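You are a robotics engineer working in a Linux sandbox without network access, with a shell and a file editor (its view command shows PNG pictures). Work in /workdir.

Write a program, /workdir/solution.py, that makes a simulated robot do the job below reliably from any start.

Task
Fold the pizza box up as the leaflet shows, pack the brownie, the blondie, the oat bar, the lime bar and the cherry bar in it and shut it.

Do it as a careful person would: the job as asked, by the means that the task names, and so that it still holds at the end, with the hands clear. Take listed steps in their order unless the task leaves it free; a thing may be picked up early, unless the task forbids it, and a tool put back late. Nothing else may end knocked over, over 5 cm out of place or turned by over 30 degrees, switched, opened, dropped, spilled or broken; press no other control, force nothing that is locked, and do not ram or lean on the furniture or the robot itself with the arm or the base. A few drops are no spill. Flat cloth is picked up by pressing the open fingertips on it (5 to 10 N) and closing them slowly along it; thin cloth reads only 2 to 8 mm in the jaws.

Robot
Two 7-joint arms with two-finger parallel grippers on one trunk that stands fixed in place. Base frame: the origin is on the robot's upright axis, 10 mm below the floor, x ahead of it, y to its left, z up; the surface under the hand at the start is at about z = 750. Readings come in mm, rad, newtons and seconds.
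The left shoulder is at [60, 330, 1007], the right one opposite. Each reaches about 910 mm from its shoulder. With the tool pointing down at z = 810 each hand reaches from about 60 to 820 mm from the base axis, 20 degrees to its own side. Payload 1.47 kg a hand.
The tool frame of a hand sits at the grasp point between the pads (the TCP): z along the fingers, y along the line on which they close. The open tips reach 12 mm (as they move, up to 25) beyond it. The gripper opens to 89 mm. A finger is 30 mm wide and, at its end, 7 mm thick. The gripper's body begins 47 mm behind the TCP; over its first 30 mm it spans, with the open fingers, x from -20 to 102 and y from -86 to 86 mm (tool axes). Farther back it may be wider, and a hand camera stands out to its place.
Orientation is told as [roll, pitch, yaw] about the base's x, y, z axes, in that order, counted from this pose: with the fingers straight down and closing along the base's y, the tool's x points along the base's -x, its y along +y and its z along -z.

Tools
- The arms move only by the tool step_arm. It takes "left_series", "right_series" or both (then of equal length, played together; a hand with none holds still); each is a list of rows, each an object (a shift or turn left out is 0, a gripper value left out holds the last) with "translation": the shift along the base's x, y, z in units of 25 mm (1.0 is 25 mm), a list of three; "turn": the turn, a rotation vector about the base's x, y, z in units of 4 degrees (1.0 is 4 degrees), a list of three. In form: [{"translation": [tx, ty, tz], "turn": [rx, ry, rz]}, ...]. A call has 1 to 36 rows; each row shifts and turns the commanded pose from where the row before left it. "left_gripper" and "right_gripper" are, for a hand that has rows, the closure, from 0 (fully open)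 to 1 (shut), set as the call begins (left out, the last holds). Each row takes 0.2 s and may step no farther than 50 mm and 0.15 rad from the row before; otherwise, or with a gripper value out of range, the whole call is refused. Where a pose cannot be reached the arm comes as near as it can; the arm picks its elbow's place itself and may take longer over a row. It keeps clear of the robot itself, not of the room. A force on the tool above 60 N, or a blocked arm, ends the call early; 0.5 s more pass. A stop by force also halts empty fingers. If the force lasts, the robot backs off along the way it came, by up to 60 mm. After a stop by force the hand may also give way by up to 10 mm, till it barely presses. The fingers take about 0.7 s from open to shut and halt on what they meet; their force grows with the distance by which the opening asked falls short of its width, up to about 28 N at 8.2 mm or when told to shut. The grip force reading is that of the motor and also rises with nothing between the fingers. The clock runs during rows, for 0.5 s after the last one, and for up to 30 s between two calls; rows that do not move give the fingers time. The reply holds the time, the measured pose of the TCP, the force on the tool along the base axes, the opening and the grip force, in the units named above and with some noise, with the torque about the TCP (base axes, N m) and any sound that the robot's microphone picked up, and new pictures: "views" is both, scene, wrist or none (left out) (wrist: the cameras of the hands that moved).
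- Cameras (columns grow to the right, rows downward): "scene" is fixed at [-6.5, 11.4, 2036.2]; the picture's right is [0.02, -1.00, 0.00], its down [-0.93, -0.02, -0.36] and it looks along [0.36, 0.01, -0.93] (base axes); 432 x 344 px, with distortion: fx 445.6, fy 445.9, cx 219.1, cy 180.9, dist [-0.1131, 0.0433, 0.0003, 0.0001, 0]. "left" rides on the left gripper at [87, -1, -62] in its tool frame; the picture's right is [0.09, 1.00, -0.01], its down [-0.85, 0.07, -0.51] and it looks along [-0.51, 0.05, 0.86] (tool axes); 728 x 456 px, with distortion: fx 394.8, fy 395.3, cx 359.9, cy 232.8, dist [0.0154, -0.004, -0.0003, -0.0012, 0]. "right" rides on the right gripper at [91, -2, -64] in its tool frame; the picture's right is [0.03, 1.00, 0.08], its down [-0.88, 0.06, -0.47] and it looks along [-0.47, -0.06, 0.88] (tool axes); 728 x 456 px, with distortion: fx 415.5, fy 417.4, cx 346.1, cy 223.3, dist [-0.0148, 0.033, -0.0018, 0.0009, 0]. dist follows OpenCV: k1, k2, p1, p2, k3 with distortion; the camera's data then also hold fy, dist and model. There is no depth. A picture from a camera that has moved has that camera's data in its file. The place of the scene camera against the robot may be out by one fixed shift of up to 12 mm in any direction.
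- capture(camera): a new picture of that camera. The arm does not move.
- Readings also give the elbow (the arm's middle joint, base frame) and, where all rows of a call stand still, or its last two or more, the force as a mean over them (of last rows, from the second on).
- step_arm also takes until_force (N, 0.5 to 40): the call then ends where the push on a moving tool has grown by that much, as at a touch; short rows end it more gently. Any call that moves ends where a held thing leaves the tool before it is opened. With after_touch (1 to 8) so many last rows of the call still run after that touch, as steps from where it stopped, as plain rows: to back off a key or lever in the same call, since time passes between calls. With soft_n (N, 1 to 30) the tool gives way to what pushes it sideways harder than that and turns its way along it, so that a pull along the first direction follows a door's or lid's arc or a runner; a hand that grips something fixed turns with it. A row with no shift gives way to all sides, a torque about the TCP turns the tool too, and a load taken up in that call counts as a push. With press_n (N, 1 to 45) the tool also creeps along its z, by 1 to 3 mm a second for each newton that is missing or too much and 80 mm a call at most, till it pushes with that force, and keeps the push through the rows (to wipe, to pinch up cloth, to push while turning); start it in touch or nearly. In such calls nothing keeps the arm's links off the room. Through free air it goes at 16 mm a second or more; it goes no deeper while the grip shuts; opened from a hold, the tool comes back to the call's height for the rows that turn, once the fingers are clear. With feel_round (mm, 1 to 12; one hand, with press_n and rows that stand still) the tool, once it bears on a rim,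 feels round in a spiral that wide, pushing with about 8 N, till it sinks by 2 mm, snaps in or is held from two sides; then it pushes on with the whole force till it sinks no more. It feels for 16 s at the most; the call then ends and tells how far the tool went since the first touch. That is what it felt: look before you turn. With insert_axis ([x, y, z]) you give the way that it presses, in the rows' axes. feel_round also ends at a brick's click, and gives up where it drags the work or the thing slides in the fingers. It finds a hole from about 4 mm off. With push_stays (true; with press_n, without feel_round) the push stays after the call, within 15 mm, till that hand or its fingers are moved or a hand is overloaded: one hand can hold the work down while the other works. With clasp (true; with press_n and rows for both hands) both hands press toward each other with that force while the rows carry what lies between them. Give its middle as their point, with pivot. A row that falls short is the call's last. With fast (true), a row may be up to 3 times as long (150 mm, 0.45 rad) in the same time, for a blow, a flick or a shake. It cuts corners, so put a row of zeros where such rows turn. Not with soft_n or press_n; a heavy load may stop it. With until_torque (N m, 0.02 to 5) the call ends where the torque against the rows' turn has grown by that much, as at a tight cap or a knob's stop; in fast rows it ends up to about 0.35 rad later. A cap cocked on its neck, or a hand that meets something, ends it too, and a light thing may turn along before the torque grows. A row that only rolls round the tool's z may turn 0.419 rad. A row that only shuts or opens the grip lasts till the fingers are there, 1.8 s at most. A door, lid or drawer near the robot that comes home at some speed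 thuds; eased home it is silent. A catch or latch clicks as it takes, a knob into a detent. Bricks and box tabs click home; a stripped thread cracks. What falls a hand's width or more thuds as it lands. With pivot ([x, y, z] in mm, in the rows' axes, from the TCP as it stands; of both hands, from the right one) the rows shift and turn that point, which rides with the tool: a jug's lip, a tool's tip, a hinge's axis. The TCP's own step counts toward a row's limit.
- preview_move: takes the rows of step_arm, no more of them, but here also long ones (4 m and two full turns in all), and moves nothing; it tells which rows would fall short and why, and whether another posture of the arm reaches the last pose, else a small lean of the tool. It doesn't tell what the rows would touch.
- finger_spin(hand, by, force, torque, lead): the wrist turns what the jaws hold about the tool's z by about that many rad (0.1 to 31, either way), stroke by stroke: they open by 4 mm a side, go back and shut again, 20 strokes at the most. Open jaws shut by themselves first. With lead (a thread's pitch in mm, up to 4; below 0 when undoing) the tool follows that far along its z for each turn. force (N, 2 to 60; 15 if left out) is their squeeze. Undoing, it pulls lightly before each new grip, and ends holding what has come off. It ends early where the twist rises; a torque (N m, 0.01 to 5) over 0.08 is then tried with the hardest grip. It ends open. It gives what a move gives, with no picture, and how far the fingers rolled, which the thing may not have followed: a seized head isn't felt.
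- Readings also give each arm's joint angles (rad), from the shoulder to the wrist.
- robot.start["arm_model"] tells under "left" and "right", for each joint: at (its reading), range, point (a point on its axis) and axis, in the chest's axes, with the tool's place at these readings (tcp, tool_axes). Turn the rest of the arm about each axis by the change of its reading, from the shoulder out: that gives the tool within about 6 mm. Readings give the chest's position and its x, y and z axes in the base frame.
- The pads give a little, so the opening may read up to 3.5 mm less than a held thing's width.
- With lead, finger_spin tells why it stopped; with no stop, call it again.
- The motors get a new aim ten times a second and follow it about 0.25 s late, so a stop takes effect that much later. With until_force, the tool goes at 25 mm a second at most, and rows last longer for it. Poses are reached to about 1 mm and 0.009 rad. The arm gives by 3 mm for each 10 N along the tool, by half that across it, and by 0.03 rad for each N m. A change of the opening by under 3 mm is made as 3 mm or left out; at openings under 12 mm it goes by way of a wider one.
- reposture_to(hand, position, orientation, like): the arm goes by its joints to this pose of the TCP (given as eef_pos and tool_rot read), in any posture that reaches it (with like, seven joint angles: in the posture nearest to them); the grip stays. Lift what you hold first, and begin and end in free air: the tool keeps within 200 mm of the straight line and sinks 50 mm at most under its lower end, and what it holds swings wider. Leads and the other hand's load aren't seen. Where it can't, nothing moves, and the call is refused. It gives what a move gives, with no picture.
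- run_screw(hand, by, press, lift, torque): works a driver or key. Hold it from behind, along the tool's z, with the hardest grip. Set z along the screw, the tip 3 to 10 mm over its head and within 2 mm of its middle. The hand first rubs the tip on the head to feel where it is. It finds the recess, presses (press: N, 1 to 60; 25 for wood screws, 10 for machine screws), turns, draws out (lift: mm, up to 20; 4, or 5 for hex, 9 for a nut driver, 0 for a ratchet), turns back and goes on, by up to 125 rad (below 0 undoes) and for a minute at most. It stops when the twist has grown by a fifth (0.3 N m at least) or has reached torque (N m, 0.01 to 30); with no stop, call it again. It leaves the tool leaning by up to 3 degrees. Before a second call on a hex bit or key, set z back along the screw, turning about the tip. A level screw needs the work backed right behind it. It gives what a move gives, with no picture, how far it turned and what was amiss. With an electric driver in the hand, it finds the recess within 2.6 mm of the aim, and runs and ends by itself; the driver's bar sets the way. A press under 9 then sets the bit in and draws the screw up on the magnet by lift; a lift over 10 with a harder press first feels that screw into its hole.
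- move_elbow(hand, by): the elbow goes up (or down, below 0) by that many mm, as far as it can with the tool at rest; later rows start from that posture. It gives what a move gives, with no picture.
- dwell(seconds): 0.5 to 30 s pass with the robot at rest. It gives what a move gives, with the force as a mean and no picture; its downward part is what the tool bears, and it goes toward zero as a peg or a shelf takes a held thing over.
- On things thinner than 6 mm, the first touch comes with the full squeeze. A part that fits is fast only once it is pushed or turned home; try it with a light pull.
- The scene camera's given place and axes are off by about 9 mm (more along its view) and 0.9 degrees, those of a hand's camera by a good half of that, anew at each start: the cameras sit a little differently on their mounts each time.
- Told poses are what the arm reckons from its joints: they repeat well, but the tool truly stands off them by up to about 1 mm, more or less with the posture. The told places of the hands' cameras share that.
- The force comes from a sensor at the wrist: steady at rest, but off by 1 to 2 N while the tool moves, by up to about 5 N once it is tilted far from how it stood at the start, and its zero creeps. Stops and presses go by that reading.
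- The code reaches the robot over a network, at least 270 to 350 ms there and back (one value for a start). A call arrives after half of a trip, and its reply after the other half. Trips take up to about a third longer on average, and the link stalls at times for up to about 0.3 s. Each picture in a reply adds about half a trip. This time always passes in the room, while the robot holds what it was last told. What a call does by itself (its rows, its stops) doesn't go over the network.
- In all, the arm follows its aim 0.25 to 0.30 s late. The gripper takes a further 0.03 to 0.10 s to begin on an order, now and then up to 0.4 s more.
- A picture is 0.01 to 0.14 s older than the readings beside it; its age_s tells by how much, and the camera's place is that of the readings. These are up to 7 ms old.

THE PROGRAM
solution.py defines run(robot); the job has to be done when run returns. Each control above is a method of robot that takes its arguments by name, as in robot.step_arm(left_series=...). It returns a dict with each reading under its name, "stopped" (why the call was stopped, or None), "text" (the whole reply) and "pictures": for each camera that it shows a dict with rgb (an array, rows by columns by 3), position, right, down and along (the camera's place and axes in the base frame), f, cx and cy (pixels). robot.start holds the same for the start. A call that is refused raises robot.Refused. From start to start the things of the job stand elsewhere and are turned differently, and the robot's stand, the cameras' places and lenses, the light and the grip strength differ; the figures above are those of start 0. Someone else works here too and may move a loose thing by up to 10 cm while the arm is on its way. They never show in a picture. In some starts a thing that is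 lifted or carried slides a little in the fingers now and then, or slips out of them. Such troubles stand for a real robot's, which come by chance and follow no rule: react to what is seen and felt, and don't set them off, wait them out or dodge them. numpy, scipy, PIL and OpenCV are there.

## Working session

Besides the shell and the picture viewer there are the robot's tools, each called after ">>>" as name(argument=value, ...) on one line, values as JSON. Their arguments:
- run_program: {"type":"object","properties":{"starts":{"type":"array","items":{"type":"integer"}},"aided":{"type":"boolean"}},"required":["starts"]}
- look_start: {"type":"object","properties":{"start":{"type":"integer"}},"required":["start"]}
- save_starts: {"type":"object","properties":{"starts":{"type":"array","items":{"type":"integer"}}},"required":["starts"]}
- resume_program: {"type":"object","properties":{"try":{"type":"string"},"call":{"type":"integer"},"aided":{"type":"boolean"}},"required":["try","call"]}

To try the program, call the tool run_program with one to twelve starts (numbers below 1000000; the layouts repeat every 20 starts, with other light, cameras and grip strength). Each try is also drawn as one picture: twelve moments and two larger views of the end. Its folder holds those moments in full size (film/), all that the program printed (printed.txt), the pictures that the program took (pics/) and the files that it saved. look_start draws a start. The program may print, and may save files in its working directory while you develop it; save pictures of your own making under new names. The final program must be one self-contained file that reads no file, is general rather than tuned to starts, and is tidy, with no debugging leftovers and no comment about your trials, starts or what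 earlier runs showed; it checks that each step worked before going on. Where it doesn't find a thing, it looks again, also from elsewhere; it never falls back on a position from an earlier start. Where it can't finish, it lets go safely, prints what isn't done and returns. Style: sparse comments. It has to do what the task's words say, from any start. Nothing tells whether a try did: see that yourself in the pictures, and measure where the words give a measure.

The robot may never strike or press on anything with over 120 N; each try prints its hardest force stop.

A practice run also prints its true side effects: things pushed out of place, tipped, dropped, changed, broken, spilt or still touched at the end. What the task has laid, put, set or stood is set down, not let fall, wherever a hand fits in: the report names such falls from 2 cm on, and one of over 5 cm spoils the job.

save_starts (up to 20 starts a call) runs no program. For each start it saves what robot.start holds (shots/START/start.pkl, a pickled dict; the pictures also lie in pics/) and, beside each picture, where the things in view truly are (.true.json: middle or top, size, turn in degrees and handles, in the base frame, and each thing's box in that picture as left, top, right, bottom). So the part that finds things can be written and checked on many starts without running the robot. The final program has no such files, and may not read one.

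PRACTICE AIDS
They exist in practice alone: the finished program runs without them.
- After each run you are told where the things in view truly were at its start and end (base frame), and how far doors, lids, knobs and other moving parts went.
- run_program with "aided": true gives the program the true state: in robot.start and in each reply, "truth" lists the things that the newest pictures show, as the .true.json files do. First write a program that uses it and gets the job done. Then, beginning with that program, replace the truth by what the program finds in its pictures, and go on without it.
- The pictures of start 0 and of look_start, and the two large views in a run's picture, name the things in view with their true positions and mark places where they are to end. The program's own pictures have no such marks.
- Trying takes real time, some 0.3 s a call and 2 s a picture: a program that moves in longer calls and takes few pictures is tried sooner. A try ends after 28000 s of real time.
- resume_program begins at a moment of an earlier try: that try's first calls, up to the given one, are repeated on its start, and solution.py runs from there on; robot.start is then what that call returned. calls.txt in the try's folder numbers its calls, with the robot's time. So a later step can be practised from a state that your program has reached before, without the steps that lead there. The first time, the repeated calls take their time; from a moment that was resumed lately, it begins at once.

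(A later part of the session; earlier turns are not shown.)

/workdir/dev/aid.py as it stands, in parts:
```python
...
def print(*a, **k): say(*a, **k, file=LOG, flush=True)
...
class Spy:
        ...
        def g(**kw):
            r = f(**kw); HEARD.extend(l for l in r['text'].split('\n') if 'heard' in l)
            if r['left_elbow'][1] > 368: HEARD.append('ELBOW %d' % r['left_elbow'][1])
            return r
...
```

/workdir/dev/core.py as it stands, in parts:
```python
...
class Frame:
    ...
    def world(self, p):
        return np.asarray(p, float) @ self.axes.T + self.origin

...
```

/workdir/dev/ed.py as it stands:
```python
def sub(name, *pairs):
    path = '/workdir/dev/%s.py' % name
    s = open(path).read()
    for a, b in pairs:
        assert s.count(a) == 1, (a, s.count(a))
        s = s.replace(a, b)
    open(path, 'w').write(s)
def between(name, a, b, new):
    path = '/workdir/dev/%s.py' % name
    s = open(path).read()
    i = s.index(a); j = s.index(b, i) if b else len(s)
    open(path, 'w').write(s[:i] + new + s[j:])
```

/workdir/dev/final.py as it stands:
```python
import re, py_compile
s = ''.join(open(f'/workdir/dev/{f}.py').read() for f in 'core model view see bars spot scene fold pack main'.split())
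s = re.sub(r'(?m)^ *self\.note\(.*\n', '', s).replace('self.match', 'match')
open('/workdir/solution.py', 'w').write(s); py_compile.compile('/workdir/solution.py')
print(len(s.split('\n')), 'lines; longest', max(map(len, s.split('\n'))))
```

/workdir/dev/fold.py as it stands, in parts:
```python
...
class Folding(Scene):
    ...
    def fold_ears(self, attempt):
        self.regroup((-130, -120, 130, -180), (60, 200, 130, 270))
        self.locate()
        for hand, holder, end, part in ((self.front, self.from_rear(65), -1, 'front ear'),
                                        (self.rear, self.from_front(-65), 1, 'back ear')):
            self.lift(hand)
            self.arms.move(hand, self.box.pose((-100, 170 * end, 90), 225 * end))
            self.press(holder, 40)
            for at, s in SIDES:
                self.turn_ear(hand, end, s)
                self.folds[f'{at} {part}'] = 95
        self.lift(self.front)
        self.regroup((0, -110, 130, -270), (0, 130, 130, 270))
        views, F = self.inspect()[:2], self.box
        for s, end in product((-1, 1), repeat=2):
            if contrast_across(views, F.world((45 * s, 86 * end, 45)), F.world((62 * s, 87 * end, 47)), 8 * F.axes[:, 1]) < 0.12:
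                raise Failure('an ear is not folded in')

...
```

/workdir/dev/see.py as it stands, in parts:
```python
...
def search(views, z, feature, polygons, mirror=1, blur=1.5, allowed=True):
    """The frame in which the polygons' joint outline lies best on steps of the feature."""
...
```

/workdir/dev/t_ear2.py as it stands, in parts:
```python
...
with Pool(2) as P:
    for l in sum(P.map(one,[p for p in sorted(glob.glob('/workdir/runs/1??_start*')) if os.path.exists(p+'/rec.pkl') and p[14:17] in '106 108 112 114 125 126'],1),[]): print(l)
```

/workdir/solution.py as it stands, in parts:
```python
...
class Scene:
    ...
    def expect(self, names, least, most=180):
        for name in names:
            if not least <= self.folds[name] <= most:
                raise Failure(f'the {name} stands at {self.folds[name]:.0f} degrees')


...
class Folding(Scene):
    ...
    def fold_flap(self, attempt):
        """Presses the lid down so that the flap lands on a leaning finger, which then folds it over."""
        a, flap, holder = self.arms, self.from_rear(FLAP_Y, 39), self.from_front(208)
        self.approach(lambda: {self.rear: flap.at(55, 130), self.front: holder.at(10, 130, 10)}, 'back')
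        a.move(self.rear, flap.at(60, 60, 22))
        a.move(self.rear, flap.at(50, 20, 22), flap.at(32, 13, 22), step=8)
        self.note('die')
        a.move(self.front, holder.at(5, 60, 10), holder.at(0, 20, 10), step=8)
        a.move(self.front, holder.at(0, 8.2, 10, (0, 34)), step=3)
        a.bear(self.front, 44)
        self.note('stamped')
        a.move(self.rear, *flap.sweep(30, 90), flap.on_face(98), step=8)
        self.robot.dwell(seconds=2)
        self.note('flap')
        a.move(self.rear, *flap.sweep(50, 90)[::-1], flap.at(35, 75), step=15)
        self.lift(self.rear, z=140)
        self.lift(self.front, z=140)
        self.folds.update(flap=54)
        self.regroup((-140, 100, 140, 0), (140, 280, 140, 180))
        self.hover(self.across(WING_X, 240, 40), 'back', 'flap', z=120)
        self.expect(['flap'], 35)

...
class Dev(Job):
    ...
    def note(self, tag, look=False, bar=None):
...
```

```bash
cd /workdir && python3 - <<'E'
import sys; sys.path.insert(0,'dev')
from ed import *
sub('fold',
 ("F.world((45 * s, 86 * end, 45)), F.world((62 * s, 87 * end, 47)), 8 * F.axes[:, 1]) < 0.12", "F.world((48 * s, 79 * end, 45)), F.world((62 * s, 81 * end, 47)), 16 * F.axes[:, 1]) < 0.2"),
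 ("                self.folds[f'{at} {part}'] = 95\n", "                self.folds.update({f'{at} {part}': 95, f'{at} side': 87})\n"))
import glob,re,collections,numpy as np
D=collections.defaultdict(list); A=collections.defaultdict(list)
for p in sorted(glob.glob('runs/1??_start*/log.txt')):
    if p[5:8] not in '108 112 114 125 126'.split(): continue
    st=None
    for l in open(p):
        if re.match(r'[a-z]',l): st=l.split()[0]
        m=re.search(r'L\d+ t=\d+ ok ([\d.]+)',l)
        if m:
            D[st].append((float(m[1]),p[5:-8]))
            for k,v in re.findall(r' (\w+):(-?\d+)',l): A[st,k].append(int(v))
for k,v in D.items(): print(k,len(v),sorted(v)[:3])
for k,v in A.items():
    v=sorted(v); g=[[v[0]]]
    for x in v[1:]:
        if x-g[-1][-1]>9: g.append([x])
        else: g[-1].append(x)
    print(k,['%d..%d(%d)'%(x[0],x[-1],len(x)) for x in g])
E
cat dev/pack.py
```

```text
crease_sides 94 [(0.51, '108_start42'), (0.64, '108_start51'), (0.67, '108_start42')]
fold_sides 57 [(0.66, '108_start42'), (0.66, '108_start47'), (0.67, '108_start42')]
fold_ears 55 [(0.38, '126_start32'), (0.46, '125_start21'), (0.47, '108_start32')]
crease_front 47 [(0.57, '108_start47'), (0.57, '114_start101'), (0.58, '125_start32')]
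lock_front 61 [(0.45, '108_start59'), (0.55, '125_start5'), (0.57, '108_start42')]
crease_wings 48 [(0.59, '108_start42'), (0.6, '108_start42'), (0.69, '108_start32')]
raise_back 62 [(0.45, '108_start32'), (0.48, '108_start32'), (0.5, '108_start32')]
fold_flap 42 [(0.64, '108_start42'), (0.64, '125_start21'), (0.66, '125_start32')]
fold_wings 35 [(0.51, '108_start42'), (0.59, '114_start101'), (0.61, '112_start5')]
pack_bar 305 [(0.49, '108_start42'), (0.51, '108_start42'), (0.52, '108_start42')]
shut_lid 38 [(0.58, '125_start5'), (0.61, '108_start47'), (0.61, '108_start66')]
('crease_sides', 'ns') ['13..30(25)']
('crease_sides', 'fs') ['12..21(25)']
('fold_sides', 'ns') ['13..29(25)', '93..100(28)']
('fold_sides', 'fs') ['7..22(30)', '91..101(23)']
('crease_front', 'f') ['30..33(4)', '43..48(18)']
('lock_front', 'f') ['9..9(2)', '34..57(28)', '84..91(23)']
('crease_wings', 'nw') ['6..22(20)', '41..41(1)', '55..66(4)']
('crease_wings', 'fw') ['9..25(23)', '60..61(2)']
('crease_wings', 'b') ['0..0(2)']
('crease_wings', 'l') ['0..0(2)']
('raise_back', 'b') ['0..12(27)']
('raise_back', 'l') ['0..14(27)']
('raise_back', 'nw') ['39..39(1)']
('raise_back', 'fw') ['42..42(1)']
('fold_flap', 'b') ['5..11(40)']
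('fold_flap', 'l') ['0..9(40)']
('fold_flap', 'f') ['36..57(20)']
('fold_wings', 'b') ['5..13(23)']
('fold_wings', 'nw') ['99..114(21)']
('fold_wings', 'fw') ['91..110(21)']
('fold_wings', 'l') ['4..20(23)']
('pack_bar', 'b') ['1..8(6)']
('pack_bar', 'l') ['8..21(6)']
('shut_lid', 'l') ['0..22(19)', '86..103(19)']
('shut_lid', 'b') ['0..22(19)', '77..95(19)']
('fold_ears', 'ns') ['82..83(2)', '95..95(1)']
('fold_ears', 'fs') ['88..90(3)']


BARS = 5
SLOTS = [(-31, 5), (31, 5), (-31, -47), (31, -47), (0, 58), *product((-35, -31, 0, 31, 35), range(-50, 55, 4))]
CARRY = 70
WATCH = {'left': vec(550, 340, 1100, 3, 10, 255), 'right': vec(520, -420, 1100, 3, -12, -255)}


def hand_points(opening):
    """Corners of the fingers, the gripper's body and its camera, in tool axes."""
    tip, half = tip_reach(opening), opening / 2
    parts = [(x, half + out, tip - back) for x in (-15, 0, 15) for out, back in ((0, 0), (7, 0), (9, 15), (16, 22), (22, 40))]
    parts += [(x, half + 42, -47) for x in (-20, 20)] + [(x, 25, z) for x, z in ((102, -47), (120, -80), (-45, -110))]
    return np.array([(x, s * y, z) for x, y, z in parts for s in (-1, 1)])


class Grasp:
    """A hold on two sides of a bar; the hand may lean about its closing line, away from its camera."""

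    def __init__(self, hand, bar, yaw, lean):
        self.hand, self.bar, self.yaw, self.lean = hand, bar, yaw, lean
        self.opening = bar.size[0] + 14

    def pose(self, place, yaw):
        """The pose that holds the bar level with its foot at place."""
        return Frame(*place, yaw).pose((-4 * sind(self.lean), 0, 4 + 15 * sind(self.lean)), lean=(self.lean, 0),
                                       opening=self.bar.size[0])

    def above(self, height):
        return self.pose(self.bar.place + (0, 0, height), self.yaw)


class Job(Folding):
    def __init__(self, robot):
        super().__init__(robot)
        self.contents, self.under_way = [], False

    @property
    def packed(self):
        return [Block(*self.box.world(place), self.box.yaw + yaw, size) for place, yaw, size in self.contents]

    def count_in(self, bar):
        self.contents.append((self.box.local(bar.place), bar.frame.yaw - self.box.yaw, bar.size))
        self.under_way = False

    def bar_at(self, views, spot):
        """The bar near this spot, on the slab or on the table."""
        high, low = (fit_bar(views, vec(*spot[:2], self.box.origin[2] + foot)) for foot in (SLAB_HEIGHT, 0))
        in_line = abs(self.slab.frame.local(high.place)[0]) < 42
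        return high if high.quality - low.quality > (-0.2 if in_line else 0.1) else low

    def loose_bars(self, attempt):
        x, aside = ((430, 210), (500, 130), (460, 320))[attempt % 3]
        self.arms.park({hand: vec(x, aside * s, 1070, 9, 0, 0) for hand, s in SIGN.items()}, FULL_OPEN)
        views, bars, missing = self.locate(), [], BARS - len(self.packed)
        for view in views:
            view.tray = self.box
        near = (self.slab.distance(TABLE) < 170) & (self.leaflet.local(lifted(TABLE, 0))[..., 0] < -10)
        for spot in bar_spots(views, self.slab, near & ~covered(self.box, self.folds, 10), missing + 4):
            bar = self.bar_at(views, spot)
            if bar.quality > 0.5 and inside_tray(self.box, bar.place) < 0 and all(other.distance(bar.place) > 10 for other in bars):
                bars.append(bar)
        return sorted(bars, key=lambda bar: -bar.quality)[:missing]

    def glance(self):
        """Looks whether the box has been moved; a small shift is put down to the poorer view."""
        before = self.box
        with suppress(Failure):
            self.locate(doubt=0.08)
        if np.linalg.norm(self.box.origin - before.origin) < 8:
            self.box = before

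    def newcomer(self, hand):
        """Looks into the box from above for a bar that isn't counted yet."""
        a = self.arms
        a.both({**WATCH, hand: Frame(*self.box.origin, a.aim[hand][5]).pose((35, 0, 200), lean=(20, 0))})
        self.glance()
        return bar_in_tray(*self.look([hand]), self.box, self.packed)

    def clearance(self, grasp, bars):
        pose = grasp.above(0)
        points = pose[:3] + hand_points(grasp.opening) @ axes_of(pose).T
        x, y, z = self.box.local(points).T
        rim_height = 53 + np.maximum(0, y - FLOOR_Y) * self.lid_height() / 260
        gaps = [0.5 * z - self.leaflet.local(points)[:, 0] - 8,
                np.max([np.abs(x) - 90, np.abs(y - 110) - 205, z - rim_height, inside_tray(self.box, points)], 0) - 3]
        gaps += [np.maximum(bar.distance(points), 3 * (points[:, 2] - bar.place[2] - bar.size[2]))
                 for bar in bars if bar is not grasp.bar]
        return np.min(gaps)

    def choose_grasp(self, wanted, bars):
        a, options = self.arms, [(-np.inf, 0, None)]
        for bar, (hand, s), quarter, lean in product(wanted, SIGN.items(), range(4), (0, 10, 18, 26, 34)):
            azimuth = a.azimuth(hand, bar.place)
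            twist = (s * (bar.frame.yaw + 90 * quarter - azimuth)) % 360
            grasp = Grasp(hand, bar, azimuth + s * twist, lean)
            pose = grasp.above(0)
            stretch = np.linalg.norm(pose[:2] - 260 * axes_of(pose)[:2, 2] - a.shoulder(hand))
            gap = self.clearance(grasp, bars)
            if 25 < twist < 325 and stretch < 695 and gap > -3:
                options.append((min(gap, 10) - lean / 8 - stretch / 100 - abs(twist - 180) / 300, len(options), grasp))
        return max(options)[2]

    def free_slot(self):
        bars, taken = self.packed, vec(*product((-23, 0, 23), repeat=2), *product((-34, 34), (-15, 0, 15)))

        def room(slot):
            return min([2] + [bar.distance(self.box.world(lifted(taken + slot, 0))).min() for bar in bars])

        slot = max(SLOTS, key=room)
        if room(slot) < -2:
            raise Failure('no place is free in the box')
        return slot

    def squeeze(self, grasp):
        """Shuts the fingers in small steps till they hold the bar lightly; a soft bar gets three touches at most."""
        a, touches = self.arms, 0
        for opening in grasp.bar.size[0] + np.arange(3.2, -9, -1.3):
            force = a.grip(grasp.hand, opening)
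            if force > 0.25:
                force = np.median([force, a.grip(grasp.hand, opening), a.grip(grasp.hand, opening)])
            self.note('grip %.1f:%.1f' % (opening - grasp.bar.size[0], force))
            touches += force > 0.45
            if force > 1.7 or touches == 3:
                return
            a.grip(grasp.hand, opening + 3.1)
        raise Failure('the fingers found no bar')

    def holds(self, hand):
        return self.arms.last[hand + '_grasp_force'] > 0.45

    def pick(self, grasp):
        a, hand, F = self.arms, grasp.hand, self.box
        midway = F.world((*np.clip(F.local(grasp.bar.place)[:2], -150, (110, 150)), 230))
        a.both({**WATCH, hand: grasp.pose(midway, grasp.yaw)}, openings={hand: grasp.opening})
        a.move(hand, grasp.above(150), grasp.above(60))
        if inside_tray(F, grasp.bar.place) < 0:
            bar = self.bar_at(self.look(tray=F), grasp.bar.place)
            self.note('hover', bar=bar)
            if bar.quality < 0.5 or np.linalg.norm((bar.place - grasp.bar.place)[:2]) > 12:
                raise Failure('the bar is no longer where it was seen')
            grasp.yaw += wrap(bar.frame.yaw - grasp.yaw, 90)
            grasp.bar = bar
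        a.move(hand, grasp.above(28))
        a.settle(hand)
        a.move(hand, grasp.above(0), until_force=4)
        self.squeeze(grasp)

    def set_down(self, grasp, place, yaw):
        a, hand = self.arms, grasp.hand
        a.move(hand, grasp.pose(place + (0, 0, 62), yaw), grasp.pose(place + (0, 0, 33), yaw), step=12)
        a.settle(hand)
        a.move(hand, grasp.pose(place, yaw), touch=True, until_force=6)
        self.note('set')
        if a.measured(hand)[2] - grasp.pose(place, yaw)[2] > 8 or not self.holds(hand):
            raise Failure('the bar was not set down')
        a.grip(hand, a.opening(hand) + 8)
        a.move(hand, grasp.pose(place + (0, 0, 37), yaw), step=10)
        a.move(hand, grasp.pose(place + (0, 0, 127), yaw))

    def carry_in(self, grasp, x, y):
        a, hand, F = self.arms, grasp.hand, self.box
        off_lid = grasp.lean > 5 and y > 10
        yaw = (270 if off_lid else 90) if hand == self.rear else (-90 if off_lid else -270)
        start = F.local(grasp.bar.place)
        a.move(hand, grasp.above(CARRY - start[2]), grasp.pose(F.world((min(start[0], 170), 0, CARRY)), grasp.yaw), step=20)
        turns = np.linspace(grasp.yaw, F.yaw + F.mirror * yaw, 6)
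        a.move(hand, *[grasp.pose(F.world((x, min(y, 10), CARRY)), t) for t in turns],
               grasp.pose(F.world((x, y, CARRY)), turns[-1]), step=20)
        self.glance()
        self.set_down(grasp, self.box.world((x, y, CARD)), self.box.yaw + F.mirror * yaw)

    def pack_bar(self, attempt):
        def astray(bar):
            return np.abs(self.box.local(bar.place)[:2] - slot).max() + abs(wrap(bar.frame.yaw - self.box.yaw, 90)) / 4 > 8

        a, slot, outside = self.arms, self.free_slot(), self.loose_bars(attempt)
        stray = self.under_way and len(outside + self.packed) < BARS and self.newcomer(self.front)
        grasp = self.choose_grasp([stray] if stray else outside, outside + self.packed)
        if stray and not (grasp and astray(stray)):
            return self.count_in(stray)
        if not grasp:
            raise Failure('no bar can be reached' if outside else 'no more bars are to be seen')
        self.pick(grasp)
        self.under_way = True
        try:
            self.carry_in(grasp, *slot)
        except Failure:
            if self.holds(grasp.hand):
                self.lift(grasp.hand)
                a.move(grasp.hand, grasp.above(80), step=20)
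                self.set_down(grasp, grasp.bar.place, grasp.yaw)
            raise
        seen = self.newcomer(grasp.hand)
        self.note('packed' if seen else 'UNSEEN', bar=seen)
        if seen and astray(seen):
            raise Failure('the bar lies off its place')
        self.count_in(Block(*self.box.world((*slot, CARD)), self.box.yaw, grasp.bar.size))
```

```bash
cd /workdir && python3 - <<'E'
import sys; sys.path.insert(0,'dev')
from ed import *
sub('fold', ("self.expect(['flap'], 35)", "self.expect(['flap'], 25)"))
E
python3 dev/final.py && python3 -c "import ast;ast.parse(open('solution.py').read())" && grep -c "note(" solution.py; wc -l solution.py; cp solution.py dev/final_127.py
```

```text
1650 lines; longest 137
0
1649 solution.py
```

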